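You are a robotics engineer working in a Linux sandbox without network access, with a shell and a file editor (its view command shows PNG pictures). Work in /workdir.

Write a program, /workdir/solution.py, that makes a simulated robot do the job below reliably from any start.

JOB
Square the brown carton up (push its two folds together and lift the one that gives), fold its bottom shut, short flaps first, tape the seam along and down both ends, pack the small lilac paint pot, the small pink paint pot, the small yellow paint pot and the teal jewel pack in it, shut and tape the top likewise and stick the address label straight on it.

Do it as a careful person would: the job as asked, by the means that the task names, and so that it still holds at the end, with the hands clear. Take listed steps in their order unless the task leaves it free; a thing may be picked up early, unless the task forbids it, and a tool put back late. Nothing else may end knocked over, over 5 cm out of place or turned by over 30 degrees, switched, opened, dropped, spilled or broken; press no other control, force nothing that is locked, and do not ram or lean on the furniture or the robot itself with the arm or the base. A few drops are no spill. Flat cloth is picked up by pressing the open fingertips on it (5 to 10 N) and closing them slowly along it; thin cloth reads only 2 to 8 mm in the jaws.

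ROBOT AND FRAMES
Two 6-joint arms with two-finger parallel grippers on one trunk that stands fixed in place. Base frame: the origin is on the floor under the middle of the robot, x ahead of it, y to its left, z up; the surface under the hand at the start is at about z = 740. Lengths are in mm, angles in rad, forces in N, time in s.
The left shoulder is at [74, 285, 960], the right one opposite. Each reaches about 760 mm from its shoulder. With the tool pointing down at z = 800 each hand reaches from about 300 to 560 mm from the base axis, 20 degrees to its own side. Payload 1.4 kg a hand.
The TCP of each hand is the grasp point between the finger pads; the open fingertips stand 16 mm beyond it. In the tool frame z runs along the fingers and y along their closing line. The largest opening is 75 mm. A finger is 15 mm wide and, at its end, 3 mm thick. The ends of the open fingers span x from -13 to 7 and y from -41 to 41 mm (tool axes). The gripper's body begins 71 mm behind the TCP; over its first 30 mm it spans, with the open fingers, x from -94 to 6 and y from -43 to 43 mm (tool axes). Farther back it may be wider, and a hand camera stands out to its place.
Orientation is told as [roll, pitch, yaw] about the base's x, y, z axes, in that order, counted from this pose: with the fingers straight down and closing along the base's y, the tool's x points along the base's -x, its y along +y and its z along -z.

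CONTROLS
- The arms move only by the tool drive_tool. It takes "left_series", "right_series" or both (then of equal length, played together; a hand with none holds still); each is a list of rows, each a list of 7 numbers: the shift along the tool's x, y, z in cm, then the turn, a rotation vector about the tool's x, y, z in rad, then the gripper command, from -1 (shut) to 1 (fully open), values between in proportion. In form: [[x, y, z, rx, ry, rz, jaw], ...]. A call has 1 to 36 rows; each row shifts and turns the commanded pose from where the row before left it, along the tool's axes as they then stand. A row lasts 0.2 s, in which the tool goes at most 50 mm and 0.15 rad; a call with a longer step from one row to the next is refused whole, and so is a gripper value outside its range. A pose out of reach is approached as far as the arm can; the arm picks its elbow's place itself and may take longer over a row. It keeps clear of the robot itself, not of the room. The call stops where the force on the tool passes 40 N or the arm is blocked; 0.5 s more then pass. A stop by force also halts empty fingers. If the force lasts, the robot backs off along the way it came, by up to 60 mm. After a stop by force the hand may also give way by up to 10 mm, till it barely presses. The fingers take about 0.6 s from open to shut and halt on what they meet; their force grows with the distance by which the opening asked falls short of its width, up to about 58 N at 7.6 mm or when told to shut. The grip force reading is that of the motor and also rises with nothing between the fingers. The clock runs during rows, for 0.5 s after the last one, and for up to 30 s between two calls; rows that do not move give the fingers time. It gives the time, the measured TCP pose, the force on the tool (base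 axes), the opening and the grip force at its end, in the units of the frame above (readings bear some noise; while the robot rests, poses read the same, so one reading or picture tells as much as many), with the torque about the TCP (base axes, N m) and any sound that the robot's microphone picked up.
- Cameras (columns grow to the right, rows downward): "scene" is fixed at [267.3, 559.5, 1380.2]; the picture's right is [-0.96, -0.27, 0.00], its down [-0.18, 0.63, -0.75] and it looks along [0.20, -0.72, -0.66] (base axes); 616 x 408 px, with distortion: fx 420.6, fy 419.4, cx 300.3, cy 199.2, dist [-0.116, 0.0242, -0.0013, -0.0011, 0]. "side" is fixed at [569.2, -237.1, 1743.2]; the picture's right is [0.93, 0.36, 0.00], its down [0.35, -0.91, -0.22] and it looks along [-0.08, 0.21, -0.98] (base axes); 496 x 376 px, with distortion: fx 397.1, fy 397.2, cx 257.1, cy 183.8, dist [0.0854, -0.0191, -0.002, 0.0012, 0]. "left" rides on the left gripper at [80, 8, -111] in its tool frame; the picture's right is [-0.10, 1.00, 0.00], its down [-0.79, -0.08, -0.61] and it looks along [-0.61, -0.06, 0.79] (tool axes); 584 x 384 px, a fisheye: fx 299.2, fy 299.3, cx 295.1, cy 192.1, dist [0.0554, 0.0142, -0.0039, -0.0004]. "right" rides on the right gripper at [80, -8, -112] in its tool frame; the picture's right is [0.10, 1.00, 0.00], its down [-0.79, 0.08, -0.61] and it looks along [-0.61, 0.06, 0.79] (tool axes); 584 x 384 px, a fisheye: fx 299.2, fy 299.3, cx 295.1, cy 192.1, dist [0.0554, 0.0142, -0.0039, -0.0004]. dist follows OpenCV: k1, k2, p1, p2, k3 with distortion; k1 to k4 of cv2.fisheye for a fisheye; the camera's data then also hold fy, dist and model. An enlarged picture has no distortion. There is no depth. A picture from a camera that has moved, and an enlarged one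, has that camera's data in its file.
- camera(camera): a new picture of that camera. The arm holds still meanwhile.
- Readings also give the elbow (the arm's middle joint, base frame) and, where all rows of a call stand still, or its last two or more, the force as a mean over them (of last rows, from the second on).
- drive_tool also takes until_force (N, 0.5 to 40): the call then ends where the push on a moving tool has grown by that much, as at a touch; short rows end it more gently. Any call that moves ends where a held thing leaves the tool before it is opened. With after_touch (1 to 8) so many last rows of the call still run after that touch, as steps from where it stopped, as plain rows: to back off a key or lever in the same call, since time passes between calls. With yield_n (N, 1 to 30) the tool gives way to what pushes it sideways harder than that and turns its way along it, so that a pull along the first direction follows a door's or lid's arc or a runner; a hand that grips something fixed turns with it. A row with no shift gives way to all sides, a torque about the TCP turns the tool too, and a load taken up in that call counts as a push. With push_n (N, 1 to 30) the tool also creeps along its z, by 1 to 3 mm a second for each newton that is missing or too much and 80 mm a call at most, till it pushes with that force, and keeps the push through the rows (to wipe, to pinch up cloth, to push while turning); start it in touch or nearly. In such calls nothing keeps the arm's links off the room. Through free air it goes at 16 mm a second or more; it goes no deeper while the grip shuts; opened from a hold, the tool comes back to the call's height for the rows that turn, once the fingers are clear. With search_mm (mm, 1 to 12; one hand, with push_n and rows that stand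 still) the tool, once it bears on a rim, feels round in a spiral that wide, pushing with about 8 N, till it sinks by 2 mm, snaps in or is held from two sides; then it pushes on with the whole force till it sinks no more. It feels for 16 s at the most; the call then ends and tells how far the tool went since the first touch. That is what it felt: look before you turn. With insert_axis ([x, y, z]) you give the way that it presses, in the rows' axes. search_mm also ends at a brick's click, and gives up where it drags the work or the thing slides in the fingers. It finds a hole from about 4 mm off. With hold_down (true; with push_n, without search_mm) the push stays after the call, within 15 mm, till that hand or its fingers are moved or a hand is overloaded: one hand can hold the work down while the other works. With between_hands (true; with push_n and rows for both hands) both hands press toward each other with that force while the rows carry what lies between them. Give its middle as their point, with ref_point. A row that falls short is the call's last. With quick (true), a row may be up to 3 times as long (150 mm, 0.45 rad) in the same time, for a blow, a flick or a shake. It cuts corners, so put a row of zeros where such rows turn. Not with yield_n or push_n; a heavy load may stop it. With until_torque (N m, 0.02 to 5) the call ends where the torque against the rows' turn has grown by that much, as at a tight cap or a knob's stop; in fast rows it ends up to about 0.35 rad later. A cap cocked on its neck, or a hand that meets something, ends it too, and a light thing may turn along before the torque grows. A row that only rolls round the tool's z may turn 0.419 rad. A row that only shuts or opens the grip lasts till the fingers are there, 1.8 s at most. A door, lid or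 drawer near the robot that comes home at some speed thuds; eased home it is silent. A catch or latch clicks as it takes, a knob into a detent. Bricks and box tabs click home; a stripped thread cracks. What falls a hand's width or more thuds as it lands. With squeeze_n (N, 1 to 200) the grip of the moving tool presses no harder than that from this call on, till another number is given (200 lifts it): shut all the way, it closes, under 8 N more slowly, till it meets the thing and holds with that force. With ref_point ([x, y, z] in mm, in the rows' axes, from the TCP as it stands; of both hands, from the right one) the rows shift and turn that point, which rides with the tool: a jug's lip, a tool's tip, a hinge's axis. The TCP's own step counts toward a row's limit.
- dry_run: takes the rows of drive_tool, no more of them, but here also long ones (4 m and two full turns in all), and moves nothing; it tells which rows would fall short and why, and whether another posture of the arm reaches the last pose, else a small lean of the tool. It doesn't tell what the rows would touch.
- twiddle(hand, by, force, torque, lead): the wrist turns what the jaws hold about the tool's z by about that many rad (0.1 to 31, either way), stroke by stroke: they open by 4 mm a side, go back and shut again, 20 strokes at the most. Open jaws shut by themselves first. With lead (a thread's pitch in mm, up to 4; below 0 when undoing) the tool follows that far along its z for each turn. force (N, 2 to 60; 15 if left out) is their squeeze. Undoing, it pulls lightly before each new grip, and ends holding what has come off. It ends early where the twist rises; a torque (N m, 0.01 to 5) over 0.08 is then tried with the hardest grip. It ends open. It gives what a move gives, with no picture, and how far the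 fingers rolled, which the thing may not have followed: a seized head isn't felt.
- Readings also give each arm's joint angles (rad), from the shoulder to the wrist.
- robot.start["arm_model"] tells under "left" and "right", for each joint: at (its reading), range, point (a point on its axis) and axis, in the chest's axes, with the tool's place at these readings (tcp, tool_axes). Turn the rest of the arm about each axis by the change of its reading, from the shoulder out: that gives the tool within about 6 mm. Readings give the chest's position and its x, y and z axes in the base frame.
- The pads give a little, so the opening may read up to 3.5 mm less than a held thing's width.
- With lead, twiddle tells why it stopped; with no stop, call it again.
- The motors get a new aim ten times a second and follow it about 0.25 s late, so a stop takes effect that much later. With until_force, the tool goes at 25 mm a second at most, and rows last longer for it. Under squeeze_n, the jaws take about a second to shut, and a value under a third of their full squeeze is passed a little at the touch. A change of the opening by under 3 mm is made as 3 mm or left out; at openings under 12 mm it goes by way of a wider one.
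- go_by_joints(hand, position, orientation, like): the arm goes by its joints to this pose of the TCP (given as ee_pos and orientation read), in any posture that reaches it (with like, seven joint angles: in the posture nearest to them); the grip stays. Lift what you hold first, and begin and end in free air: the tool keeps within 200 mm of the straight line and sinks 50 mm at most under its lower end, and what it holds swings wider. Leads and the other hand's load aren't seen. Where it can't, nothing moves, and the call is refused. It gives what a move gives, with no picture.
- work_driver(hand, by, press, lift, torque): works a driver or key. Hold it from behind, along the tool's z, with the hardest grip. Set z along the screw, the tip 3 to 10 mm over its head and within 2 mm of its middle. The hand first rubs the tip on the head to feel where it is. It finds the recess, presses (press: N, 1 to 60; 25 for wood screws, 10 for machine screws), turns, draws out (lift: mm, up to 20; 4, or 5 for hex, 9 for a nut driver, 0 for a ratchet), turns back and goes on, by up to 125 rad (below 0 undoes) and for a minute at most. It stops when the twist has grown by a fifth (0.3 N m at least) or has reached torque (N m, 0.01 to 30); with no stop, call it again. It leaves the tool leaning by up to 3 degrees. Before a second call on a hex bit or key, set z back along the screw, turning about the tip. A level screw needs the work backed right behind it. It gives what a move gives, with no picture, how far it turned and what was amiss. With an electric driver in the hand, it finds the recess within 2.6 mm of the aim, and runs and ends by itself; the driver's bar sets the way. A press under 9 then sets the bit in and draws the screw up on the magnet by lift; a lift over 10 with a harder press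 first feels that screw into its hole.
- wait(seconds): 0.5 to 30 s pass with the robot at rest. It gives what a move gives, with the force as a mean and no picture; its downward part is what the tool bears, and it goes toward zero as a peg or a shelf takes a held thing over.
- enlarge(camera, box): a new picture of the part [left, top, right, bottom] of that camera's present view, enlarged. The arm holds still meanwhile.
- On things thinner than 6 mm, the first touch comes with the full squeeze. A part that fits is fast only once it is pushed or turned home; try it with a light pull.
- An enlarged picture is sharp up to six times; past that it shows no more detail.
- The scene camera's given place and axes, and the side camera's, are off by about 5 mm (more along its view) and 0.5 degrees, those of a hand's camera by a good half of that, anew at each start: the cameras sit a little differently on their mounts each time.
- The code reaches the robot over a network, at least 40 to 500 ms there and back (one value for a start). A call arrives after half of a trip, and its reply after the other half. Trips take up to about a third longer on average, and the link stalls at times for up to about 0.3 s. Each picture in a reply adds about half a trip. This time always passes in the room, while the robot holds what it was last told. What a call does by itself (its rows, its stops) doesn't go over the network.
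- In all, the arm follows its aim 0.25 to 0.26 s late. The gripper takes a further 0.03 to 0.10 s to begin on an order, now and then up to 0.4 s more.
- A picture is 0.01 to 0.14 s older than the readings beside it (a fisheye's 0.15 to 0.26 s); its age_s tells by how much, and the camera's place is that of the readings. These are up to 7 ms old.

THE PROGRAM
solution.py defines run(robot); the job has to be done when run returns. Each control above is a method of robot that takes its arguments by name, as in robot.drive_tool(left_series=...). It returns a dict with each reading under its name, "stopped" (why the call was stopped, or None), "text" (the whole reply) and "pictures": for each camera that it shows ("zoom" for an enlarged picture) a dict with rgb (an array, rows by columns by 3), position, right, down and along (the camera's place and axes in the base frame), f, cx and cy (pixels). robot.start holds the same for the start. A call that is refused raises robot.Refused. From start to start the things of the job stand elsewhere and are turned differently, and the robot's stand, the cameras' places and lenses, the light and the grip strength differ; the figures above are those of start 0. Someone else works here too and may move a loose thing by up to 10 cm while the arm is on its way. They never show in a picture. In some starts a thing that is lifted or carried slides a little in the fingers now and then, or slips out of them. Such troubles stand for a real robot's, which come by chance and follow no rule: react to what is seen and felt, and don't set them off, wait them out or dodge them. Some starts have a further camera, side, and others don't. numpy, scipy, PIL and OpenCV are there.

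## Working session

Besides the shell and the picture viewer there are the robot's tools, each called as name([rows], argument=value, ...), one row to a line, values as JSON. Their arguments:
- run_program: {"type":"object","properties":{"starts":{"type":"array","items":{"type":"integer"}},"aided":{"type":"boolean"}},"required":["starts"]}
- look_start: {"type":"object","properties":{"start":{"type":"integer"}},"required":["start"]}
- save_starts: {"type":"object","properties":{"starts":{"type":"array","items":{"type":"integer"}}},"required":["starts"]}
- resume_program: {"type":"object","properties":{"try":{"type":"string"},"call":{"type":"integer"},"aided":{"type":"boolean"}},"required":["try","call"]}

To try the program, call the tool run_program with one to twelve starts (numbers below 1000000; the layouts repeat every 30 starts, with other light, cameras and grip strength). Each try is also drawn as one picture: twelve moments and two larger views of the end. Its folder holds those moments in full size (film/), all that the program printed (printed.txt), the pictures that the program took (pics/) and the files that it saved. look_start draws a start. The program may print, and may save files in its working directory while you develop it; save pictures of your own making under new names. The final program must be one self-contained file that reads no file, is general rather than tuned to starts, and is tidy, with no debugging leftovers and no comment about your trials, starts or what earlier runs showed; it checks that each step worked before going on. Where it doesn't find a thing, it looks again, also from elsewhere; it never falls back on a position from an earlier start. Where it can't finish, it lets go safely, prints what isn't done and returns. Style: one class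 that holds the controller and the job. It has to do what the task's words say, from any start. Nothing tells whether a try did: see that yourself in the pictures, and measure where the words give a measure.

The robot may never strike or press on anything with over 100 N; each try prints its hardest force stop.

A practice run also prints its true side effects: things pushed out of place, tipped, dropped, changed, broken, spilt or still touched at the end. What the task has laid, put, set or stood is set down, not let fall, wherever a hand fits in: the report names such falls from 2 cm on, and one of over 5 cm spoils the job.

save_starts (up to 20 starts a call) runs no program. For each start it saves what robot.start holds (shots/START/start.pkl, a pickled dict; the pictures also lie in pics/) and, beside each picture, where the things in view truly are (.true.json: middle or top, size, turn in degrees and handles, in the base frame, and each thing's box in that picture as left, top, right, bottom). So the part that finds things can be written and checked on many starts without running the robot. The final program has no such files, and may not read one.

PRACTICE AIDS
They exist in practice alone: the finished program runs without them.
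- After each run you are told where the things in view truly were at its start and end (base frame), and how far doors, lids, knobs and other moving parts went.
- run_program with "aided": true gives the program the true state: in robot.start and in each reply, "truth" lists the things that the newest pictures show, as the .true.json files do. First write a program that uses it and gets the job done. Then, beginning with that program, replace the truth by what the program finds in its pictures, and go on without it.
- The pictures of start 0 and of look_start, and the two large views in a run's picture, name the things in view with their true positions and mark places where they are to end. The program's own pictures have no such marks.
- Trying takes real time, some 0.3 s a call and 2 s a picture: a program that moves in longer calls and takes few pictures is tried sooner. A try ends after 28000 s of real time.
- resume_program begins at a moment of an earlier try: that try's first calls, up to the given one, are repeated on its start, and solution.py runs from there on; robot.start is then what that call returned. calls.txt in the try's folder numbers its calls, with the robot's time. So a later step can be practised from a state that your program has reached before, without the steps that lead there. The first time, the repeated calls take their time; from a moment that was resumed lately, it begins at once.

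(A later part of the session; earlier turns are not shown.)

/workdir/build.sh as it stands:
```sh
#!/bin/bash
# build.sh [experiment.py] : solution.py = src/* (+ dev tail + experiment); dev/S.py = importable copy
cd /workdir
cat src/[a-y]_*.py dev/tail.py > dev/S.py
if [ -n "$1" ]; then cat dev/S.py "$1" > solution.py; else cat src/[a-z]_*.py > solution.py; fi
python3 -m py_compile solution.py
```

```bash
cd /workdir; export OMP_NUM_THREADS=1; cat src/j_tape.py
```

```text
    # ------------------------------------------------------------ the tape gun
    # It lies with its handle toward the robot, but tapes only when held with the hand turned half round.
    # So it is first swung round on the table, to a rest where the hand can take it either way.

    @staticmethod
    def gripping(hand, azimuth, tilt):
        way = Way(HANDLE + vec(min(tilt, 0) * 1.5, 0, 0), aim(azimuth, tilt), 55, STILL)
        return [shifted(way, 75 * UP)], [shifted(way, 35 * UP)], [way]

    def hold_gun(self, p, R):
        """Note the left hand's pose in the frame of the gun that it holds."""
        self.gun_grip = p, R
        self.load['left'] = 4.3, (vec(-127, 33, 765) - p) @ R
        self.contact['left'] = (ROLLER - p) @ R
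        self.cargo['left'] = gun_cargo(p, R)

    def holds_gun(self):
        """Whether the left hand still has it; if not, the hand makes way and the gun is looked for."""
        if 18 < self.width('left') < 27:
            return True
        self.drop_gun(self.gun_under_hand())
        self.inspect('tape gun', ['left'])
        return False

    def gun_under_hand(self):
        (p, R), (grip, axes) = self.pose('left'), self.gun_grip
        yaw = bearing(R @ axes[0])
        return Place((p - turn('z', yaw) @ grip) * (1, 1, 0), yaw)

    def drop_gun(self, place):
        self.load['left'], self.cargo['left'], self.contact['left'] = None, None, 10 * UP
        self.gun_grip = GUN_GRIP
        self.move(left=Way(force=STILL), hold=1)
        self.grip('left', 55)
        self.note('tape gun', place)
        self.move(left=shifted(self.goal['left'], 75 * UP), step=15)

    def grasp_gun(self, recipe, styles):
        """Take the gun by its handle and lift it a little; False if it does not come."""
        plan = self.approach('tape gun', {'left': (recipe, styles)})
        self.follow(plan, 1, step=15)
        self.settle('left')
        self.follow(plan, 2, step=6)
        self.settle('left', tries=1)
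        self.grip('left', 0, squeeze_n=200)
        place, (p, R) = self.forget('tape gun'), self.pose('left')
        G, planned = turn('z', place.yaw), plan['left'][2][0]
        self.hold_gun(((p - place.at) @ G) * (1, 0, 1) + HANDLE * (0, 1, 0), G.T @ planned.R)
        if 18 < self.width('left') < 27:
            self.move(left=shifted(self.goal['left'], 22 * UP), step=6, hold=2)
        return self.holds_gun()

    def lay_gun(self, place):
        grip, axes = self.gun_grip
        way = carried(place, [Way(vec(*grip[:2], max(grip[2], GUN_GRIP[0][2])), axes, 0, STILL)])[0]
        if norm(self.goal['left'].p - way.p) > 30:
            self.travel(left=shifted(way, 60 * UP))
        if self.holds_gun():
            self.move(left=shifted(way, 22 * UP), step=8)
            self.settle('left', tries=1)
            self.move(left=shifted(way, 2 * UP), step=6)
            self.relieve('left')
            self.drop_gun(place)

    def swing_gun(self, station):
        def carrying(hand, *style):
            legs = self.gripping(hand, *style)
            return (*legs, towed(legs[2][0], self.places['tape gun'], station))

        start = self.places['tape gun']
        if self.grasp_gun(carrying, [(0, tilt) for tilt in GUN_TILTS]):
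            way = Way(self.gun_grip[0] + 22 * UP, self.gun_grip[1], 0, STILL)
            ways = carried(start, towed(way, start, station))
            for part in (ways[1:3], ways[3:]):
                self.move(left=part, step=14, swing=.07)
                if not self.holds_gun():
                    return
            self.lay_gun(station)
            self.locate('tape gun', ['left'])

    def fetch_gun(self):
        """Take the gun with the hand turned half round."""
        either = [{'left': (self.gripping, styles)} for styles in ([(180, 6)], [(0, tilt) for tilt in GUN_TILTS])]
        feet = vec([(-230, 33, 0), (-105, 90, 0), (-105, 20, 0), (-45, 20, 0)])
        yaw = 70 + self.table.yaw / 3
        ideal = Place(vec(310, 290 + self.table.yaw, 0) - turn('z', yaw) @ HANDLE * (1, 1, 0), yaw)
        for _ in range(4):
            self.position('tape gun', self.swing_gun, ideal, range(-24, 17, 8), either, feet)
            self.gun_rest = self.places['tape gun']
            if self.grasp_gun(self.gripping, [(180, 6)]):
                return
        raise Trouble('the tape gun does not come up')

    def return_gun(self):
        """Put the gun back as it lay at first."""
        for _ in range(4):
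            now = self.inspect('tape gun', ['left'])
            if norm(now.at - self.gun_home.at) < 20 and abs(now.yaw - self.gun_home.yaw) < 8:
                return
            self.swing_gun(self.gun_home)
        raise Trouble('the tape gun is not back in its place')

    def feel_gun(self):
        """Measure how the gun sits in the hand; the scene camera has the last word on where its roller is.

        Returns whether it still sits as it was taken; if not, it has swung down in the fingers.
        """
        def sitting(pitch):
            rough = fit(views, held_gun, Place(STILL, 0, (pitch, 0)), (4, .5, 1, 4), 8)
            fine = fit(views[1:], held_gun, rough, (1, .7, 1, 3), 8)
            return rough.match + fine.match, fine

        (p, R), (grip, axes) = self.pose('left'), self.gun_grip
        views = [view._replace(at=grip + axes @ R.T @ (view.at - p), R=axes @ R.T @ view.R)
                 for view in map(self.look, ('left', 'scene'))]
        merit, place = sitting(1.5)
        firm = place.match > .36 and place.shape[1] - 1.6 * place.shape[0] > -4.5
        if not firm:
            merit, place = max(map(sitting, (4, 7, 10, *range(14, 47, 4))), key=lambda found: found[0])
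        if merit > .55:
            swung = turn('z', place.yaw) @ turn('y', place.shape[0])
            origin = place.at + turn('z', place.yaw) @ (HANDLE + place.shape[1] * UP) - swung @ HANDLE
            self.hold_gun((grip - origin) @ swung, swung.T @ axes)
        return firm

    def ready_gun(self):
        """Hold the gun over the carton; where it has swung in the fingers, take it anew."""
        for allowed in (0, 0, 12, 20):
            if self.cargo['left'] is None:
                self.set_up(28, range(-12, 19, 6), [self.taping()])
                self.station = self.places['carton']
                self.fetch_gun()
            self.stand_by('right')
            self.travel(hold=4, left=carried(self.places['carton'], self.rolling('left')[0])[0])
            if self.holds_gun():
                if self.feel_gun() or norm(rot_vector(self.gun_grip[1].T @ aim(180, 6))) < deg(allowed):
                    return
                self.lay_gun(self.gun_rest)
        raise Trouble('the tape gun does not stay in the fingers')

    # ------------------------------------------------------------ taping
    # The tape sticks only where the roller presses on the seam. It is heard to rip off the roll as it is laid,
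    # and to snap where the strip parts.

    def roller(self, x, z, tilt, ahead=0, down=0):
        """The way that has the roller's middle at x along the seam and z above it, the gun leaning ahead by the tilt."""
        grip, axes = self.gun_grip
        G = turn('y', tilt) @ vec([0, -1, 0], [0, 0, 1], [-1, 0, 0])
        middle = vec(x, 0, self.places['carton'].shape[0] + 1.7 + z)
        return Way(middle + G @ (grip - ROLLER), G @ axes, 0, vec(ahead, 0, -down))

    def rolling(self, hand, drift=0):
        """The gun's start and its farthest poses; the drift allows for the carton's giving way to the right."""
        stops = ((-160, 75, 0), (-150, 21, 20), (-143, -50, 18), (-126, -50, 9), (-104, 12, 12), (100, 12, 46), (134, 6, 56),
                 (125, -66, 58), (132, -60, 25), (154, -60, 30), (154, 50, 30))
        cargo = gun_cargo(*self.gun_grip)
        first, *rest = (shifted(self.roller(*stop), vec(0, -drift, 0), cargo=cargo) for stop in stops)
        return [shifted(first, vec(0, 35, 0))], rest

    def barring(self, hand, azimuth):
        """The shut right fingers lie across both long flaps: first ahead of the roller, then behind it."""
        top = self.places['carton'].shape[0] + 1.7

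        def bar(x, angle, force=0, lift=0, back=0):
            R = aim(azimuth, np.interp(angle, (45, 90), (78, 86)))
            across = np.interp(angle, (45, 90), (37, 25)) / math.sin(deg(azimuth)) - back
            point = vec(x, 0, top + FLAP * math.cos(deg(angle)) + lift) + across * heading(azimuth)
            return Way(point - R @ vec(7, 0, 16), R, 0, -force * UP)

        def leave(x):
            return [bar(x, 90), bar(x, 90, lift=20), bar(x, 90, lift=45, back=90)]

        return ([bar(48, 45, lift=55)], [bar(48, 45, lift=18)], [bar(48, a, np.interp(a, (45, 90), (3, BAR))) for a in (45, 58, 68, 78, 90)],
                leave(48), [bar(-30, 90, lift=45, back=90), bar(-30, 90, lift=22), bar(-30, 90, BAR)], leave(-30))

    def taping(self, drift=10):
        return {'left': (self.rolling, [(drift,)]), 'right': (self.barring, [(73,), (68,), (64,), (81,)])}

    def roller_at(self):
        """Where the roller is: along the seam, to its left and above it."""
        p, R = self.pose('left')
        return (p + R @ self.contact['left'] - self.seam.at) @ turn('z', self.seam.yaw) - (self.places['carton'].shape[0] + 1.7) * UP

    def correct_seam(self, shift):
        self.seam = self.seam._replace(at=self.seam.at + turn('z', self.seam.yaw) @ shift)

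    def roll(self, *stops, lays=False, step=5, **options):
        """Take the roller through some stops, steering it toward the seam; returns whether it laid tape."""
        rips, self.stop = self.heard.count('rip'), stops[-1]
        ways = [shifted(self.roller(*stop), vec(0, self.steer, 0)) for stop in stops]
        if self.move(left=carried(self.seam, ways), step=step, **options):
            raise Trouble('the tape gun is held up')
        self.steer = np.clip(self.steer - .5 * self.roller_at()[1], -7, 7)
        laid = self.heard.count('rip') > rips
        if lays and (not laid or 'snap' in self.heard):
            raise Trouble('the tape does not stick all along')
        return laid

    def round_edge(self, stops, sense):
        """Take the roller up (1) or down (-1) round an edge of the carton, and see that it gets there."""
        self.roll(*stops, step=6, hold=2)
        x, z, tilt = stops[-1][:3]
        for more in np.arange(1, 8) * .8:
            if (z - self.roller_at()[2]) * sense < 7:
                return
            self.roll((x, z, tilt, .5 + .7 * more * (sense < 0), -sense * more), hold=2)
        raise Trouble('the roller does not get round the edge')

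    def tape_near_end(self, press):
        """Start the tape half way down the near wall, and roll it up and on to the flaps."""
        self.roll((-152, 40, 18), (-150, 21, 20), (-143, -50, 18), step=18)
        self.settle('left')
        self.heard = ''
        taken = self.roll((-131, -50, 12, 1), (-126, -50, 9, press), hold=3)
        if not self.roll((-126, -26, 13, press)) and not taken:
            raise Trouble('the tape does not take')
        self.heard = ''
        for z in range(-20, 11, 5):
            laid, at = self.roll((-126, z, min(20, 24 + z * .4), press)), self.roller_at()
            if at[2] > (-28 if laid else -11):
                break
        if at[0] < -119:
            self.correct_seam(vec(max(at[0] + 125.5, -6), 0, 0))
        self.round_edge([(-127, z, 20, 1), (-125, 14, 18, .5), (-107, 16, 14, .5)], 1)
        self.roll((-105, 12, 12, .5, 4), (-104, 12, 12, .5, 10), (-50, 12, 12, .5, 12), lays=True)

    def tape_top(self):
        """Roll along the seam; as the gun leans over, its roller tends to the left."""
        for x, tilt in ((-8, 22), (34, 36), (76, 46)):
            self.correct_seam(vec(0, -1.3, 0))
            self.roll((x, 12, tilt, .5, 12), step=8, lays=True)

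    def tape_far_end(self, press):
        """Roll the tape over the far edge and down the wall, then tip the gun back till its blade cuts."""
        for x in range(92, 130, 4):
            self.roll((x, 12, 46, .5, 9))
            if self.roller_at()[0] > 97:
                break
        self.correct_seam(UP * np.clip(self.roller_at()[2] - 11, -8, 8))
        stops = [(104, 12, 48, .5, 1.5), (118, 13, 52, .5, .5), (135, 6, 56)]
        for z in (-13, -20, -27):
            self.round_edge(stops + [(135, z, 58)], -1)
            self.settle('left')
            self.roll((125, z, 58, -press), hold=3)
            rips = self.heard.count('rip')
            if self.roller_at()[0] > 120 or self.roller_at()[2] < -10:
                self.roll((125, z - 22, 58, -press))
                if self.roller_at()[2] < -14:
                    break
            stops = [(125, z, 58), (135, z, 58)]
        unbroken = 'snap' not in self.heard
        for z in range(-52, -81, -4):
            self.roll((125, z, 58, -press))
            if self.roller_at()[2] < -43:
                break
            unbroken = 'snap' not in self.heard
        if not unbroken or self.roller_at()[2] > -43 or self.heard.count('rip') == rips:
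            raise Trouble('the tape does not stick down the far wall')
        for force in press * vec(1, 1.2, 1.4):
            self.roll(*((x, z + 3, tilt, -force) for x, tilt in ((125, 45), (127, 35), (132, 25))), hold=2)
            if self.heard.endswith('snap'):
                return

    def lift_gun(self):
        x, z, tilt = self.stop[:3]
        out = x + np.sign(x) * 22 * (z < 0)
        stops = (x, z, tilt), (out, z, 20 if x < 0 else 30), (out, 50, 20 if x < 0 else 30)
        self.move(left=carried(self.seam, [self.roller(*stop) for stop in stops]), step=10)

    def tape_seam(self, aside, press):
        """One run of the gun, so far to the left of where the seam is seen."""
        plan, place = self.approach('carton', self.taping(0)), self.places['carton']
        if norm(place.at - self.station.at) > 30 or self.follow(plan, 1, ['right'], step=15):
            raise Trouble('the carton does not stand right for taping')
        self.settle('right', tries=1)
        if self.follow(plan, 2, ['right'], step=7, hold=4):
            self.move(right=plan['right'][1] + plan['right'][0], step=12)
            raise Trouble('the right hand does not get the flaps down')
        self.expect(long=90)
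        self.seam = self.note('carton', self.track(self.pictures_of(self.middle('carton')), 'carton') or self.places['carton'])
        bar, self.steer = self.moved_along(plan, place, self.seam)['right'], 0
        self.correct_seam(vec(0, aside, 0))
        retreat = bar[2][::-1] + bar[1] + bar[0]
        try:
            self.tape_near_end(press)
            self.move(right=bar[3], step=15)
            retreat = bar[3][-1]
            self.tape_top()
            self.move(right=bar[4], step=12, hold=1)
            retreat = bar[5]
            self.tape_far_end(press)
        finally:
            self.lift_gun()
            self.move(right=retreat, step=12)

    def tape(self):
        """Run the gun over the seam until a strip lies on it from end to end; more gently if the carton slides."""
        press = 6.5
        for aside in (0, -4, 5, -9, 10):
            self.ready_gun()
            before = self.places['carton']
            try:
                return self.tape_seam(aside, press)
            except Trouble as trouble:
                print(f'Taping once more: {trouble}')
                self.stand_by('right')
                self.read_flaps(47, 90)
            place = self.places['carton']
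            press = max(press - 1, 5) if norm(place.at - before.at) > 9 else min(press + .3, 7)
            if norm(place.at - self.station.at) > 15 or self.rehearse('carton', place, [self.taping(0)])[0] < 3:
                self.lay_gun(self.gun_rest)
        raise Trouble('the tape does not stick')

    def close(self, end, later, sweep=0):
        """Fold and tape the end that is up, at a place that also suits the task that follows."""
        steps = self.fold_shorts, lambda: self.fold_longs([self.taping(), later], sweep), self.tape
        if self.closed[end] == 2:
            self.inspect('carton')
            self.read_flaps(5, 47, 90)
            self.closed[end] -= min(self.places['carton'].shape[2::2]) < 30
        for step in steps[self.closed[end]:]:
            step()
            self.closed[end] += 1
        if self.cargo['left'] is not None:
            self.stand_by('right')
            self.lay_gun(self.gun_rest)
        if min(self.inspect('carton').shape[2::2]) < 75:
            self.closed[end] = 2
            raise Trouble('the taped flaps have come up again')
```

```bash
cd /workdir/v; export OMP_NUM_THREADS=1; timeout 500 python3 ../dev/ideal.py 0 2>&1 | tail -8 | cut -c1-250
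```

```text
== 0: sim 1168 cpu 28: erect(375 30 87°)14 cpu11; reloc lilac(460 -258>460 -380); reloc yellow(529 -183>440 -300); longs(400 20 28°)14; 0.8; h_gun(408 464 70°)14; pack(380 -40 35°)14; pack(380 -40 52°)14; 0.4; 0.9; horts(500 20 85°)14; longs(400 20 2
```

```bash
cd /workdir; ./build.sh; cp solution.py v/final_114.py
```

```text
(no output)
```

run_program(starts=[115,116,117,118,119,120,121,122,123,124], aided=false)

```text
start 115: the program ran to its end; ended at 1690 s after 914 calls; force stops 1, the hardest at 40 N; side effects: none; picture: runs/114_start115/film.png
truly, at the start (base frame, mm): brown carton middle [389.0, -7.0, 742.0], turned -69.0 degrees; small lilac paint pot middle [302.0, -415.0, 759.0], turned 73.0 degrees; brown carton inside top [347.0, -23.0, 818.0], turned -69.0 degrees; small pink paint pot middle [399.0, -348.0, 759.0], turned -81.0 degrees; small yellow paint pot middle [221.0, -325.0, 759.0], turned -112.0 degrees; teal jewel pack middle [221.0, -169.0, 753.0], turned -29.0 degrees; address label middle [503.0, -323.0, 815.0], turned -115.0 degrees; brown carton left bottom flap middle [297.0, -5.0, 748.0], turned to 0.0 degrees (shut 90.0, open 0.0); brown carton front bottom flap middle [306.0, -39.0, 742.0], turned to 0.0 degrees (shut 90.0, open 0.0); brown carton left wall middle [376.0, 26.0, 748.0], turned to 2.0 degrees (shut 90.0, open 0.0); brown carton back bottom flap middle [360.0, -179.0, 751.0], turned to 0.0 degrees (shut 90.0, open 0.0); brown carton left top flap middle [455.0, 57.0, 748.0], turned to 0.0 degrees (shut 90.0, open 0.0); brown carton front top flap middle [471.0, 25.0, 742.0], turned to 0.0 degrees (shut 90.0, open 0.0); brown carton back wall middle [443.0, -147.0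, 751.0], turned to 178.0 degrees (shut 90.0, open 0.0); red tape gun middle [408.0, 220.0, 769.0], turned 9.0 degrees; brown carton back top flap middle [526.0, -114.0, 751.0], turned to 0.0 degrees (shut 90.0, open 0.0)
truly, at the end (base frame, mm): brown carton middle [430.0, -68.0, 792.0], turned -159.0 degrees; address label middle [419.0, -22.0, 845.0], turned -68.0 degrees; red tape gun middle [406.0, 219.0, 769.0], turned 8.0 degrees; folded teal t-shirt middle [513.0, 446.0, 771.0], turned -89.0 degrees; label feeder middle [527.0, -334.0, 777.0], turned -115.0 degrees; folded teal t-shirt middle [523.0, 450.0, 750.0], turned -91.0 degrees; brown carton back wall middle [371.0, 74.0, 792.0], turned to 91.4 degrees (shut 90.0, open 0.0); brown carton right top flap middle [332.0, -23.0, 839.0], turned to 90.0 degrees (shut 90.0, open 0.0); brown carton right wall middle [297.0, -38.0, 792.0], turned to 88.6 degrees (shut 90.0, open 0.0); brown carton back top flap middle [385.0, 38.0, 843.0], turned to 90.2 degrees (shut 90.0, open 0.0); brown carton front top flap middle [417.0, -33.0, 843.0], turned to 90.3 degrees (shut 90.0, open 0.0)
truly, parts that move: brown carton left bottom flap turns from 90 (shut) to 0 (open) degrees: 0 at the start, 0 to 167.8 on the way, 89.7 at the end; brown carton front bottom flap turns from 90 (shut) to 0 (open) degrees: 0 at the start, 0 to 90.5 on the way, 90 at the end; brown carton left wall turns from 90 (shut) to 0 (open) degrees: 2 at the start, 2 to 135 on the way, 88.6 at the end; brown carton back bottom flap turns from 90 (shut) to 0 (open) degrees: 0 at the start, 0 to 90.4 on the way, 90 at the end; brown carton left top flap turns from 90 (shut) to 0 (open) degrees: 0 at the start, -1.9 to 149.1 on the way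, 90 at the end; brown carton front top flap turns from 90 (shut) to 0 (open) degrees: 0 at the start, -0.1 to 90.3 on the way, 90.3 at the end; brown carton back wall turns from 90 (shut) to 0 (open) degrees: 178 at the start, 45 to 178 on the way, 91.4 at the end; brown carton back top flap turns from 90 (shut) to 0 (open) degrees: 0 at the start, -1 to 90.3 on the way, 90.2 at the end
The parcel is packed, taped and labelled.

start 116: the program ran to its end; ended at 1634 s after 870 calls; force stops 0; side effects: none; picture: runs/114_start116/film.png
truly, at the start (base frame, mm): brown carton middle [531.0, 59.0, 742.0], turned -101.0 degrees; small lilac paint pot middle [312.0, -198.0, 759.0], turned 109.0 degrees; brown carton inside top [487.0, 67.0, 818.0], turned -101.0 degrees; small pink paint pot middle [341.0, -278.0, 759.0], turned -147.0 degrees; small yellow paint pot middle [445.0, -415.0, 759.0], turned 58.0 degrees; teal jewel pack middle [447.0, -280.0, 753.0], turned -107.0 degrees; address label middle [572.0, -297.0, 815.0], turned -72.0 degrees; brown carton front bottom flap middle [443.0, 75.0, 742.0], turned to 0.0 degrees (shut 90.0, open 0.0); brown carton left bottom flap middle [454.0, 109.0, 748.0], turned to 0.0 degrees (shut 90.0, open 0.0); brown carton back bottom flap middle [416.0, -72.0, 751.0], turned to 0.0 degrees (shut 90.0, open 0.0); brown carton right bottom flap middle [413.0, -108.0, 744.0], turned to -0.0 degrees (shut 90.0, open 0.0); brown carton left wall middle [537.0, 93.0, 748.0], turned to 2.0 degrees (shut 90.0, open 0.0); brown carton back wall middle [503.0, -89.0, 751.0], turned to 178.0 degrees (shut 90.0, open 0.0); label feeder middle [596.0, -289.0, 777.0], turned -72.0 degrees; red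 tape gun middle [490.0, 311.0, 769.0], turned 9.0 degrees; brown carton left top flap middle [621.0, 78.0, 748.0], turned to 0.0 degrees (shut 90.0, open 0.0)
truly, at the end (base frame, mm): brown carton middle [426.0, -58.0, 792.0], turned -157.0 degrees; address label middle [411.0, -12.0, 845.0], turned -67.0 degrees; red tape gun middle [488.0, 311.0, 769.0], turned 8.0 degrees; brown carton back wall middle [364.0, 83.0, 792.0], turned to 91.4 degrees (shut 90.0, open 0.0); brown carton back top flap middle [379.0, 47.0, 843.0], turned to 90.3 degrees (shut 90.0, open 0.0); brown carton right top flap middle [327.0, -15.0, 838.0], turned to 92.2 degrees (shut 90.0, open 0.0); brown carton right wall middle [292.0, -30.0, 792.0], turned to 88.6 degrees (shut 90.0, open 0.0); brown carton front top flap middle [412.0, -23.0, 843.0], turned to 90.3 degrees (shut 90.0, open 0.0)
truly, parts that move: brown carton front bottom flap turns from 90 (shut) to 0 (open) degrees: 0 at the start, 0 to 90.5 on the way, 90 at the end; brown carton left bottom flap turns from 90 (shut) to 0 (open) degrees: 0 at the start, 0 to 165.3 on the way, 89.7 at the end; brown carton back bottom flap turns from 90 (shut) to 0 (open) degrees: 0 at the start, 0 to 90.4 on the way, 90 at the end; brown carton right bottom flap turns from 90 (shut) to 0 (open) degrees: -0 at the start, -0 to 165.6 on the way, 89.7 at the end; brown carton left wall turns from 90 (shut) to 0 (open) degrees: 2 at the start, 2 to 135 on the way, 88.6 at the end; brown carton back wall turns from 90 (shut) to 0 (open) degrees: 178 at the start, 45 to 178 on the way, 91.4 at the end; brown carton left top flap turns from 90 (shut) to 0 (open) degrees: 0 at the start, -1.4 to 149 on the way, 90.1 at the end; brown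 carton right wall turns from 90 (shut) to 0 (open) degrees: 2 at the start, 2 to 135 on the way, 88.6 at the end
The parcel is packed, taped and labelled.

start 117: the program ran to its end; ended at 1340 s after 820 calls; force stops 0; side effects: none; picture: runs/114_start117/film.png
truly, at the start (base frame, mm): brown carton middle [443.0, 105.0, 742.0], turned -90.0 degrees; small lilac paint pot middle [447.0, -185.0, 759.0], turned 100.0 degrees; brown carton inside top [398.0, 105.0, 818.0], turned -90.0 degrees; small pink paint pot middle [348.0, -185.0, 759.0], turned -14.0 degrees; small yellow paint pot middle [462.0, -385.0, 759.0], turned 63.0 degrees; teal jewel pack middle [263.0, -328.0, 753.0], turned -32.0 degrees; address label middle [538.0, -270.0, 815.0], turned -90.0 degrees; brown carton right bottom flap middle [358.0, -80.0, 744.0], turned to -0.0 degrees (shut 90.0, open 0.0); brown carton back bottom flap middle [354.0, -45.0, 751.0], turned to 0.0 degrees (shut 90.0, open 0.0); brown carton front bottom flap middle [354.0, 105.0, 742.0], turned to 0.0 degrees (shut 90.0, open 0.0); brown carton left bottom flap middle [358.0, 140.0, 748.0], turned to 0.0 degrees (shut 90.0, open 0.0); brown carton back wall middle [443.0, -45.0, 751.0], turned to 178.0 degrees (shut 90.0, open 0.0); label feeder middle [564.0, -270.0, 777.0], turned -90.0 degrees; brown carton left wall middle [443.0, 140.0, 748.0], turned to 2.0 degrees (shut 90.0, open 0.0); brown carton back top flap middle [532.0, -45.0, 751.0], turned to 0.0 degrees (shut 90.0, open 0.0); brown carton left top flap middle [528.0, 140.0, 748.0], turned to 0.0 degrees (shut 90.0, open 0.0)
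truly, at the end (base frame, mm): brown carton middle [432.0, -41.0, 792.0], turned -153.0 degrees; address label middle [411.0, 0.0, 845.0], turned -63.0 degrees; red tape gun middle [439.0, 313.0, 769.0], turned 9.0 degrees; brown carton back wall middle [359.0, 94.0, 792.0], turned to 91.3 degrees (shut 90.0, open 0.0); brown carton back top flap middle [377.0, 60.0, 843.0], turned to 90.3 degrees (shut 90.0, open 0.0); brown carton right wall middle [296.0, -25.0, 792.0], turned to 88.7 degrees (shut 90.0, open 0.0); brown carton right top flap middle [330.0, -7.0, 839.0], turned to 90.0 degrees (shut 90.0, open 0.0); label feeder middle [564.0, -270.0, 777.0], turned -90.0 degrees; brown carton left top flap middle [462.0, 60.0, 837.0], turned to 93.1 degrees (shut 90.0, open 0.0)
truly, parts that move: brown carton right bottom flap turns from 90 (shut) to 0 (open) degrees: -0 at the start, -0 to 165.7 on the way, 89.7 at the end; brown carton back bottom flap turns from 90 (shut) to 0 (open) degrees: 0 at the start, 0 to 90.4 on the way, 90 at the end; brown carton front bottom flap turns from 90 (shut) to 0 (open) degrees: 0 at the start, 0 to 90.5 on the way, 90 at the end; brown carton left bottom flap turns from 90 (shut) to 0 (open) degrees: 0 at the start, 0 to 165.6 on the way, 89.8 at the end; brown carton back wall turns from 90 (shut) to 0 (open) degrees: 178 at the start, 45 to 178 on the way, 91.3 at the end; brown carton left wall turns from 90 (shut) to 0 (open) degrees: 2 at the start, 2 to 135 on the way, 88.7 at the end; brown carton back top flap turns from 90 (shut) to 0 (open) degrees: 0 at the start, -0.1 to 90.5 on the way, 90.3 at the end; brown carton left top flap turns from 90 (shut) to 0 (open) degrees: 0 at the start, -1.7 to 166.4 on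 the way, 93.1 at the end
The parcel is packed, taped and labelled.

start 118: the program ran to its end; ended at 1313 s after 797 calls; force stops 0; side effects: none; picture: runs/114_start118/film.png
truly, at the start (base frame, mm): brown carton middle [467.0, 92.0, 742.0], turned -123.0 degrees; small lilac paint pot middle [423.0, -235.0, 759.0], turned 151.0 degrees; brown carton inside top [429.0, 117.0, 818.0], turned -123.0 degrees; small pink paint pot middle [470.0, -329.0, 759.0], turned -155.0 degrees; small yellow paint pot middle [339.0, -266.0, 759.0], turned -104.0 degrees; teal jewel pack middle [376.0, -395.0, 753.0], turned 10.0 degrees; address label middle [583.0, -272.0, 815.0], turned -60.0 degrees; brown carton back bottom flap middle [311.0, 15.0, 751.0], turned to 0.0 degrees (shut 90.0, open 0.0); brown carton right bottom flap middle [295.0, -17.0, 744.0], turned to -0.0 degrees (shut 90.0, open 0.0); brown carton back wall middle [386.0, -34.0, 751.0], turned to 178.0 degrees (shut 90.0, open 0.0); brown carton right wall middle [366.0, -63.0, 744.0], turned to 2.0 degrees (shut 90.0, open 0.0); brown carton front bottom flap middle [392.0, 141.0, 742.0], turned to 0.0 degrees (shut 90.0, open 0.0); brown carton right top flap middle [438.0, -109.0, 744.0], turned to -0.0 degrees (shut 90.0, open 0.0); brown carton left bottom flap middle [415.0, 168.0, 748.0], turned to 0.0 degrees (shut 90.0, open 0.0); brown carton back top flap middle [460.0, -82.0, 751.0], turned to 0.0 degrees (shut 90.0, open 0.0); brown carton left wall middle [486.0, 122.0, 748.0], turned to 2.0 degrees (shut 90.0, open 0.0)
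truly, at the end (base frame, mm): brown carton middle [433.0, -61.0, 792.0], turned -160.0 degrees; address label middle [424.0, -18.0, 845.0], turned -70.0 degrees; red tape gun middle [489.0, 313.0, 769.0], turned 10.0 degrees; brown carton back wall middle [377.0, 82.0, 792.0], turned to 91.5 degrees (shut 90.0, open 0.0); brown carton back top flap middle [390.0, 46.0, 843.0], turned to 90.4 degrees (shut 90.0, open 0.0); brown carton right top flap middle [336.0, -14.0, 838.0], turned to 92.0 degrees (shut 90.0, open 0.0); brown carton right wall middle [300.0, -28.0, 792.0], turned to 88.5 degrees (shut 90.0, open 0.0); brown carton front top flap middle [420.0, -25.0, 843.0], turned to 90.4 degrees (shut 90.0, open 0.0)
truly, parts that move: brown carton back bottom flap turns from 90 (shut) to 0 (open) degrees: 0 at the start, -1.1 to 90.3 on the way, 90 at the end; brown carton right bottom flap turns from 90 (shut) to 0 (open) degrees: -0 at the start, -0 to 161.4 on the way, 89.7 at the end; brown carton back wall turns from 90 (shut) to 0 (open) degrees: 178 at the start, 45 to 178 on the way, 91.5 at the end; brown carton right wall turns from 90 (shut) to 0 (open) degrees: 2 at the start, 2 to 135 on the way, 88.5 at the end; brown carton front bottom flap turns from 90 (shut) to 0 (open) degrees: 0 at the start, -0.5 to 90.5 on the way, 90 at the end; brown carton right top flap turns from 90 (shut) to 0 (open) degrees: -0 at the start, -0.6 to 164 on the way, 92 at the end; brown carton left bottom flap turns from 90 (shut) to 0 (open) degrees: 0 at the start, 0 to 165.1 on the way, 89.7 at the end; brown carton back top flap turns from 90 (shut) to 0 (open) degrees: 0 at the start, -1.9 to 90.5 on the way, 90.4 at the end
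The parcel is packed, taped and labelled.

start 119: the program ran to its end; ended at 1338 s after 795 calls; force stops 0; side effects: none; picture: runs/114_start119/film.png
truly, at the start (base frame, mm): brown carton middle [421.0, 95.0, 742.0], turned -35.0 degrees; small lilac paint pot middle [412.0, -192.0, 759.0], turned 88.0 degrees; brown carton inside top [395.0, 58.0, 818.0], turned -35.0 degrees; small pink paint pot middle [415.0, -384.0, 759.0], turned -142.0 degrees; small yellow paint pot middle [399.0, -291.0, 759.0], turned 86.0 degrees; teal jewel pack middle [312.0, -306.0, 753.0], turned 160.0 degrees; address label middle [555.0, -335.0, 815.0], turned -124.0 degrees; brown carton left bottom flap middle [343.0, 46.0, 748.0], turned to 0.0 degrees (shut 90.0, open 0.0); brown carton front bottom flap middle [370.0, 22.0, 742.0], turned to 0.0 degrees (shut 90.0, open 0.0); brown carton left wall middle [393.0, 115.0, 748.0], turned to 2.0 degrees (shut 90.0, open 0.0); brown carton back bottom flap middle [492.0, -65.0, 751.0], turned to 0.0 degrees (shut 90.0, open 0.0); brown carton left top flap middle [442.0, 184.0, 748.0], turned to 0.0 degrees (shut 90.0, open 0.0); brown carton front top flap middle [473.0, 167.0, 742.0], turned to 0.0 degrees (shut 90.0, open 0.0); brown carton back wall middle [543.0, 8.0, 751.0], turned to 178.0 degrees (shut 90.0, open 0.0); label feeder middle [577.0, -350.0, 777.0], turned -124.0 degrees; brown carton back top flap middle [595.0, 80.0, 751.0], turned to 0.0 degrees (shut 90.0, open 0.0)
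truly, at the end (base frame, mm): brown carton middle [423.0, -69.0, 792.0], turned -162.0 degrees; address label middle [409.0, -22.0, 845.0], turned -71.0 degrees; brown carton back wall middle [371.0, 76.0, 792.0], turned to 91.2 degrees (shut 90.0, open 0.0); brown carton right top flap middle [327.0, -19.0, 839.0], turned to 90.0 degrees (shut 90.0, open 0.0); brown carton back top flap middle [383.0, 40.0, 843.0], turned to 90.3 degrees (shut 90.0, open 0.0); brown carton right wall middle [291.0, -32.0, 792.0], turned to 88.8 degrees (shut 90.0, open 0.0); brown carton front top flap middle [411.0, -33.0, 843.0], turned to 90.0 degrees (shut 90.0, open 0.0); red tape gun middle [544.0, 311.0, 769.0], turned 8.0 degrees; label feeder middle [577.0, -350.0, 777.0], turned -124.0 degrees
truly, parts that move: brown carton left bottom flap turns from 90 (shut) to 0 (open) degrees: 0 at the start, 0 to 164.3 on the way, 89.7 at the end; brown carton front bottom flap turns from 90 (shut) to 0 (open) degrees: 0 at the start, -1.5 to 90.5 on the way, 90 at the end; brown carton left wall turns from 90 (shut) to 0 (open) degrees: 2 at the start, 2 to 135 on the way, 88.8 at the end; brown carton back bottom flap turns from 90 (shut) to 0 (open) degrees: 0 at the start, -1.5 to 90.4 on the way, 90 at the end; brown carton left top flap turns from 90 (shut) to 0 (open) degrees: 0 at the start, -1.6 to 164.8 on the way, 92.6 at the end; brown carton front top flap turns from 90 (shut) to 0 (open) degrees: 0 at the start, -0.5 to 90 on the way, 90 at the end; brown carton back wall turns from 90 (shut) to 0 (open) degrees: 178 at the start, 45 to 178 on the way, 91.2 at the end; brown carton back top flap turns from 90 (shut) to 0 (open) degrees: 0 at the start, 0 to 90.4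 on the way, 90.3 at the end
The parcel is packed, taped and labelled.

start 120: the program ran to its end; ended at 1376 s after 806 calls; force stops 0; side effects: none; picture: runs/114_start120/film.png
truly, at the start (base frame, mm): brown carton middle [452.0, 99.0, 742.0], turned -92.0 degrees; small lilac paint pot middle [462.0, -262.0, 759.0], turned 104.0 degrees; brown carton inside top [407.0, 101.0, 818.0], turned -92.0 degrees; small pink paint pot middle [363.0, -410.0, 759.0], turned 37.0 degrees; small yellow paint pot middle [531.0, -185.0, 759.0], turned -12.0 degrees; teal jewel pack middle [364.0, -325.0, 753.0], turned -93.0 degrees; address label middle [574.0, -289.0, 815.0], turned -91.0 degrees; brown carton right bottom flap middle [361.0, -83.0, 744.0], turned to -0.0 degrees (shut 90.0, open 0.0); brown carton back bottom flap middle [358.0, -47.0, 751.0], turned to 0.0 degrees (shut 90.0, open 0.0); brown carton front bottom flap middle [363.0, 102.0, 742.0], turned to 0.0 degrees (shut 90.0, open 0.0); brown carton left bottom flap middle [368.0, 137.0, 748.0], turned to 0.0 degrees (shut 90.0, open 0.0); brown carton back wall middle [447.0, -50.0, 751.0], turned to 178.0 degrees (shut 90.0, open 0.0); brown carton left wall middle [453.0, 135.0, 748.0], turned to 2.0 degrees (shut 90.0, open 0.0); label feeder middle [600.0, -289.0, 777.0], turned -91.0 degrees; brown carton back top flap middle [536.0, -53.0, 751.0], turned to 0.0 degrees (shut 90.0, open 0.0); brown carton front top flap middle [541.0, 96.0, 742.0], turned to 0.0 degrees (shut 90.0, open 0.0)
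truly, at the end (base frame, mm): brown carton middle [424.0, -54.0, 792.0], turned -158.0 degrees; address label middle [409.0, -7.0, 845.0], turned -67.0 degrees; red tape gun middle [472.0, 319.0, 769.0], turned 7.0 degrees; brown carton back wall middle [362.0, 87.0, 792.0], turned to 91.5 degrees (shut 90.0, open 0.0); brown carton back top flap middle [376.0, 52.0, 843.0], turned to 90.2 degrees (shut 90.0, open 0.0); brown carton right top flap middle [325.0, -11.0, 839.0], turned to 90.0 degrees (shut 90.0, open 0.0); brown carton right wall middle [290.0, -26.0, 792.0], turned to 88.5 degrees (shut 90.0, open 0.0); brown carton front top flap middle [409.0, -18.0, 843.0], turned to 90.3 degrees (shut 90.0, open 0.0)
truly, parts that move: brown carton right bottom flap turns from 90 (shut) to 0 (open) degrees: -0 at the start, -0 to 166.9 on the way, 89.7 at the end; brown carton back bottom flap turns from 90 (shut) to 0 (open) degrees: 0 at the start, -0.3 to 90.4 on the way, 90 at the end; brown carton front bottom flap turns from 90 (shut) to 0 (open) degrees: 0 at the start, -1.4 to 90.4 on the way, 90 at the end; brown carton left bottom flap turns from 90 (shut) to 0 (open) degrees: 0 at the start, 0 to 163 on the way, 89.7 at the end; brown carton back wall turns from 90 (shut) to 0 (open) degrees: 178 at the start, 45 to 178 on the way, 91.5 at the end; brown carton left wall turns from 90 (shut) to 0 (open) degrees: 2 at the start, 2 to 135 on the way, 88.5 at the end; brown carton back top flap turns from 90 (shut) to 0 (open) degrees: 0 at the start, -2.3 to 90.4 on the way, 90.2 at the end; brown carton front top flap turns from 90 (shut) to 0 (open) degrees: 0 at the start, -0.2 to 90.4 on the way, 90.3 at the end
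The parcel is packed, taped and labelled.

start 121: the program ran to its end; ended at 1302 s after 828 calls; force stops 0; side effects: none; picture: runs/114_start121/film.png
truly, at the start (base frame, mm): brown carton middle [515.0, 31.0, 742.0], turned -119.0 degrees; small lilac paint pot middle [593.0, -219.0, 759.0], turned 5.0 degrees; brown carton inside top [476.0, 52.0, 818.0], turned -119.0 degrees; small pink paint pot middle [360.0, -230.0, 759.0], turned -63.0 degrees; small yellow paint pot middle [394.0, -416.0, 759.0], turned 32.0 degrees; teal jewel pack middle [297.0, -333.0, 753.0], turned 39.0 degrees; address label middle [562.0, -359.0, 815.0], turned -59.0 degrees; brown carton back bottom flap middle [365.0, -58.0, 751.0], turned to 0.0 degrees (shut 90.0, open 0.0); brown carton right bottom flap middle [352.0, -91.0, 744.0], turned to -0.0 degrees (shut 90.0, open 0.0); brown carton front bottom flap middle [437.0, 73.0, 742.0], turned to 0.0 degrees (shut 90.0, open 0.0); brown carton left bottom flap middle [458.0, 102.0, 748.0], turned to 0.0 degrees (shut 90.0, open 0.0); brown carton back wall middle [443.0, -101.0, 751.0], turned to 178.0 degrees (shut 90.0, open 0.0); brown carton right wall middle [426.0, -132.0, 744.0], turned to 2.0 degrees (shut 90.0, open 0.0); brown carton left wall middle [532.0, 61.0, 748.0], turned to 2.0 degrees (shut 90.0, open 0.0); red tape gun middle [392.0, 268.0, 769.0], turned 14.0 degrees; brown carton back top flap middle [521.0, -143.0, 751.0], turned to 0.0 degrees (shut 90.0, open 0.0)
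truly, at the end (base frame, mm): brown carton middle [443.0, -66.0, 792.0], turned -154.0 degrees; brown carton inside top [410.0, 3.0, 748.0], turned -154.0 degrees; small pink paint pot middle [418.0, 45.0, 765.0], turned -70.0 degrees; small yellow paint pot middle [376.0, 21.0, 765.0], turned -101.0 degrees; address label middle [562.0, -359.0, 815.0], turned -59.0 degrees; red tape gun middle [429.0, 395.0, 769.0], turned 109.0 degrees; brown carton back top flap middle [386.0, 45.0, 868.0], turned to 50.0 degrees (shut 90.0, open 0.0); brown carton right top flap middle [342.0, -29.0, 841.0], turned to 87.7 degrees (shut 90.0, open 0.0); brown carton right wall middle [308.0, -46.0, 792.0], turned to 89.0 degrees (shut 90.0, open 0.0); brown carton back wall middle [373.0, 71.0, 792.0], turned to 91.0 degrees (shut 90.0, open 0.0); brown carton front top flap middle [431.0, -40.0, 869.0], turned to 47.7 degrees (shut 90.0, open 0.0); folded teal t-shirt middle [567.0, 497.0, 771.0], turned -87.0 degrees; label feeder middle [584.0, -345.0, 777.0], turned -59.0 degrees
truly, parts that move: brown carton back bottom flap turns from 90 (shut) to 0 (open) degrees: 0 at the start, -1.2 to 90.4 on the way, 90.1 at the end; brown carton right bottom flap turns from 90 (shut) to 0 (open) degrees: -0 at the start, -0 to 156.4 on the way, 89.8 at the end; brown carton front bottom flap turns from 90 (shut) to 0 (open) degrees: 0 at the start, -0.4 to 90.5 on the way, 90.1 at the end; brown carton left bottom flap turns from 90 (shut) to 0 (open) degrees: 0 at the start, 0 to 164.3 on the way, 89.8 at the end; brown carton back wall turns from 90 (shut) to 0 (open) degrees: 178 at the start, 45 to 178 on the way, 91 at the end; brown carton right wall turns from 90 (shut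) to 0 (open) degrees: 2 at the start, 2 to 135 on the way, 89 at the end; brown carton left wall turns from 90 (shut) to 0 (open) degrees: 2 at the start, 2 to 135 on the way, 89 at the end; brown carton back top flap turns from 90 (shut) to 0 (open) degrees: 0 at the start, -1.6 to 90.4 on the way, 50 at the end
Trying to shut and tape the top: the left hand has run into something
Trying to shut and tape the top: the tape gun is not to be seen
Trying to shut and tape the top: the tape gun is not to be seen
Trying to put the tape gun back: the tape gun is not to be seen
Trying to put the tape gun back: the tape gun is not to be seen
Trying to put the tape gun back: the tape gun is not to be seen
Not done: shut and tape the top, stick the label on, put the tape gun back

start 122: the program ran to its end; ended at 1449 s after 850 calls; force stops 0; side effects: none; picture: runs/114_start122/film.png
truly, at the start (base frame, mm): brown carton middle [393.0, 5.0, 742.0], turned -90.0 degrees; small lilac paint pot middle [235.0, -481.0, 759.0], turned 37.0 degrees; brown carton inside top [348.0, 5.0, 818.0], turned -90.0 degrees; small pink paint pot middle [315.0, -388.0, 759.0], turned 103.0 degrees; small yellow paint pot middle [335.0, -298.0, 759.0], turned -67.0 degrees; teal jewel pack middle [221.0, -327.0, 753.0], turned -42.0 degrees; address label middle [416.0, -423.0, 815.0], turned -96.0 degrees; brown carton front bottom flap middle [304.0, 5.0, 742.0], turned to 0.0 degrees (shut 90.0, open 0.0); brown carton back bottom flap middle [304.0, -145.0, 751.0], turned to 0.0 degrees (shut 90.0, open 0.0); brown carton left bottom flap middle [308.0, 40.0, 748.0], turned to 0.0 degrees (shut 90.0, open 0.0); brown carton back wall middle [393.0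, -145.0, 751.0], turned to 178.0 degrees (shut 90.0, open 0.0); brown carton left wall middle [393.0, 40.0, 748.0], turned to 2.0 degrees (shut 90.0, open 0.0); label feeder middle [442.0, -426.0, 777.0], turned -96.0 degrees; brown carton front top flap middle [482.0, 5.0, 742.0], turned to 0.0 degrees (shut 90.0, open 0.0); brown carton left top flap middle [478.0, 40.0, 748.0], turned to 0.0 degrees (shut 90.0, open 0.0); brown carton back top flap middle [482.0, -145.0, 751.0], turned to 0.0 degrees (shut 90.0, open 0.0)
truly, at the end (base frame, mm): brown carton middle [416.0, -71.0, 792.0], turned -141.0 degrees; address label middle [392.0, -34.0, 845.0], turned -53.0 degrees; label feeder middle [442.0, -426.0, 777.0], turned -96.0 degrees; red tape gun middle [365.0, 210.0, 769.0], turned 7.0 degrees; brown carton right wall middle [280.0, -83.0, 792.0], turned to 89.1 degrees (shut 90.0, open 0.0); brown carton right top flap middle [309.0, -58.0, 839.0], turned to 90.3 degrees (shut 90.0, open 0.0); folded teal t-shirt middle [513.0, 445.0, 771.0], turned -89.0 degrees; folded teal t-shirt middle [523.0, 449.0, 750.0], turned -91.0 degrees; brown carton front top flap middle [392.0, -42.0, 843.0], turned to 90.3 degrees (shut 90.0, open 0.0); brown carton back wall middle [317.0, 47.0, 792.0], turned to 90.9 degrees (shut 90.0, open 0.0); brown carton back top flap middle [341.0, 17.0, 843.0], turned to 90.3 degrees (shut 90.0, open 0.0); brown carton left top flap middle [424.0, 34.0, 836.0], turned to 94.2 degrees (shut 90.0, open 0.0)
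truly, parts that move: brown carton front bottom flap turns from 90 (shut) to 0 (open) degrees: 0 at the start, -0.5 to 90.5 on the way, 90.1 at the end; brown carton back bottom flap turns from 90 (shut) to 0 (open) degrees: 0 at the start, -1.5 to 90.4 on the way, 90 at the end; brown carton left bottom flap turns from 90 (shut) to 0 (open) degrees: 0 at the start, 0 to 165.9 on the way, 89.7 at the end; brown carton back wall turns from 90 (shut) to 0 (open) degrees: 178 at the start, 45 to 178 on the way, 90.9 at the end; brown carton left wall turns from 90 (shut) to 0 (open) degrees: 2 at the start, 2 to 135 on the way, 89.1 at the end; brown carton front top flap turns from 90 (shut) to 0 (open) degrees: 0 at the start, -1.3 to 90.5 on the way, 90.3 at the end; brown carton left top flap turns from 90 (shut) to 0 (open) degrees: 0 at the start, -1.5 to 168.1 on the way, 94.2 at the end; brown carton back top flap turns from 90 (shut) to 0 (open) degrees: 0 at the start, -1.4 to 90.5 on the way, 90.3 at the end
The parcel is packed, taped and labelled.

start 123: the program ran to its end; ended at 1618 s after 888 calls; force stops 0; side effects: none; picture: runs/114_start123/film.png
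truly, at the start (base frame, mm): small lilac paint pot middle [311.0, -366.0, 759.0], turned -4.0 degrees; brown carton inside top [419.0, 6.0, 818.0], turned -74.0 degrees; small pink paint pot middle [309.0, -106.0, 759.0], turned 124.0 degrees; small yellow paint pot middle [409.0, -323.0, 759.0], turned -69.0 degrees; teal jewel pack middle [489.0, -413.0, 753.0], turned 106.0 degrees; address label middle [599.0, -373.0, 815.0], turned -57.0 degrees; brown carton left bottom flap middle [371.0, 29.0, 748.0], turned to 0.0 degrees (shut 90.0, open 0.0); brown carton front bottom flap middle [377.0, -6.0, 742.0], turned to 0.0 degrees (shut 90.0, open 0.0); brown carton left wall middle [452.0, 52.0, 748.0], turned to 2.0 degrees (shut 90.0, open 0.0); brown carton back bottom flap middle [418.0, -150.0, 751.0], turned to 0.0 degrees (shut 90.0, open 0.0); brown carton left top flap middle [534.0, 76.0, 748.0], turned to 0.0 degrees (shut 90.0, open 0.0); brown carton back wall middle [503.0, -126.0, 751.0], turned to 178.0 degrees (shut 90.0, open 0.0); brown carton front top flap middle [547.0, 43.0, 742.0], turned to 0.0 degrees (shut 90.0, open 0.0); brown carton back top flap middle [589.0, -101.0, 751.0], turned to 0.0 degrees (shut 90.0, open 0.0); red tape gun middle [500.0, 276.0, 769.0], turned 13.0 degrees; label feeder middle [621.0, -359.0, 777.0], turned -57.0 degrees
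truly, at the end (base frame, mm): brown carton middle [417.0, -113.0, 792.0], turned -151.0 degrees; address label middle [397.0, -69.0, 846.0], turned -62.0 degrees; brown carton right top flap middle [313.0, -81.0, 838.0], turned to 92.4 degrees (shut 90.0, open 0.0); brown carton right wall middle [280.0, -100.0, 792.0], turned to 88.4 degrees (shut 90.0, open 0.0); brown carton front top flap middle [399.0, -79.0, 843.0], turned to 90.3 degrees (shut 90.0, open 0.0); red tape gun middle [500.0, 275.0, 769.0], turned 12.0 degrees; brown carton back top flap middle [358.0, -13.0, 843.0], turned to 90.3 degrees (shut 90.0, open 0.0); brown carton back wall middle [340.0, 20.0, 792.0], turned to 91.6 degrees (shut 90.0, open 0.0)
truly, parts that move: brown carton left bottom flap turns from 90 (shut) to 0 (open) degrees: 0 at the start, 0 to 166.5 on the way, 89.7 at the end; brown carton front bottom flap turns from 90 (shut) to 0 (open) degrees: 0 at the start, 0 to 90.5 on the way, 90 at the end; brown carton left wall turns from 90 (shut) to 0 (open) degrees: 2 at the start, 2 to 135 on the way, 88.4 at the end; brown carton back bottom flap turns from 90 (shut) to 0 (open) degrees: 0 at the start, -0.1 to 90.4 on the way, 90 at the end; brown carton left top flap turns from 90 (shut) to 0 (open) degrees: 0 at the start, -1.6 to 149.1 on the way, 90 at the end; brown carton back wall turns from 90 (shut) to 0 (open) degrees: 178 at the start, 45 to 178 on the way, 91.6 at the end; brown carton front top flap turns from 90 (shut) to 0 (open) degrees: 0 at the start, -0.6 to 90.4 on the way, 90.3 at the end; brown carton back top flap turns from 90 (shut) to 0 (open) degrees: 0 at the start, -2.1 to 90.4 on the way, 90.3 at the end
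The parcel is packed, taped and labelled.

start 124: the program ran to its end; ended at 1855 s after 915 calls; force stops 0; side effects: none; picture: runs/114_start124/film.png
truly, at the start (base frame, mm): brown carton middle [438.0, 133.0, 742.0], turned -25.0 degrees; small lilac paint pot middle [756.0, -102.0, 759.0], turned -118.0 degrees; brown carton inside top [419.0, 93.0, 818.0], turned -25.0 degrees; small pink paint pot middle [520.0, -124.0, 759.0], turned -40.0 degrees; small yellow paint pot middle [607.0, -240.0, 759.0], turned 138.0 degrees; teal jewel pack middle [704.0, -155.0, 753.0], turned 127.0 degrees; address label middle [768.0, 24.0, 815.0], turned -61.0 degrees; brown carton left bottom flap middle [370.0, 71.0, 748.0], turned to 0.0 degrees (shut 90.0, open 0.0); brown carton left wall middle [406.0, 148.0, 748.0], turned to 2.0 degrees (shut 90.0, open 0.0); brown carton front bottom flap middle [400.0, 53.0, 742.0], turned to 0.0 degrees (shut 90.0, open 0.0); brown carton left top flap middle [442.0, 225.0, 748.0], turned to 0.0 degrees (shut 90.0, open 0.0); brown carton front top flap middle [476.0, 213.0, 742.0], turned to 0.0 degrees (shut 90.0, open 0.0); brown carton back bottom flap middle [535.0, -11.0, 751.0], turned to 0.0 degrees (shut 90.0, open 0.0); brown carton back wall middle [573.0, 69.0, 751.0], turned to 178.0 degrees (shut 90.0, open 0.0); brown carton right bottom flap middle [569.0, -23.0, 744.0], turned to -0.0 degrees (shut 90.0, open 0.0); red tape gun middle [272.0, 377.0, 769.0], turned 57.0 degrees
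truly, at the end (base frame, mm): brown carton middle [453.0, -30.0, 792.0], turned -149.0 degrees; address label middle [432.0, 10.0, 845.0], turned -58.0 degrees; red tape gun middle [272.0, 377.0, 769.0], turned 56.0 degrees; folded teal t-shirt middle [189.0, 607.0, 771.0], turned -44.0 degrees; folded teal t-shirt middle [193.0, 617.0, 750.0], turned -46.0 degrees; brown carton back wall middle [370.0, 99.0, 792.0], turned to 92.0 degrees (shut 90.0, open 0.0); brown carton back top flap middle [390.0, 67.0, 843.0], turned to 90.4 degrees (shut 90.0, open 0.0); brown carton right wall middle [315.0, -23.0, 792.0], turned to 88.0 degrees (shut 90.0, open 0.0); brown carton right top flap middle [347.0, -2.0, 837.0], turned to 93.8 degrees (shut 90.0, open 0.0); brown carton left top flap middle [475.0, 71.0, 837.0], turned to 93.3 degrees (shut 90.0, open 0.0)
truly, parts that move: brown carton left bottom flap turns from 90 (shut) to 0 (open) degrees: 0 at the start, 0 to 162.1 on the way, 89.7 at the end; brown carton left wall turns from 90 (shut) to 0 (open) degrees: 2 at the start, 2 to 135 on the way, 88 at the end; brown carton front bottom flap turns from 90 (shut) to 0 (open) degrees: 0 at the start, 0 to 90.4 on the way, 90 at the end; brown carton left top flap turns from 90 (shut) to 0 (open) degrees: 0 at the start, -1.5 to 165 on the way, 93.3 at the end; brown carton front top flap turns from 90 (shut) to 0 (open) degrees: 0 at the start, 0 to 90.5 on the way, 90.4 at the end; brown carton back bottom flap turns from 90 (shut) to 0 (open) degrees: 0 at the start, 0 to 90.5 on the way, 90 at the end; brown carton back wall turns from 90 (shut) to 0 (open) degrees: 178 at the start, 45 to 178 on the way, 92 at the end; brown carton right bottom flap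 turns from 90 (shut) to 0 (open) degrees: -0 at the start, -0.1 to 168.2 on the way, 89.7 at the end
The parcel is packed, taped and labelled.
```

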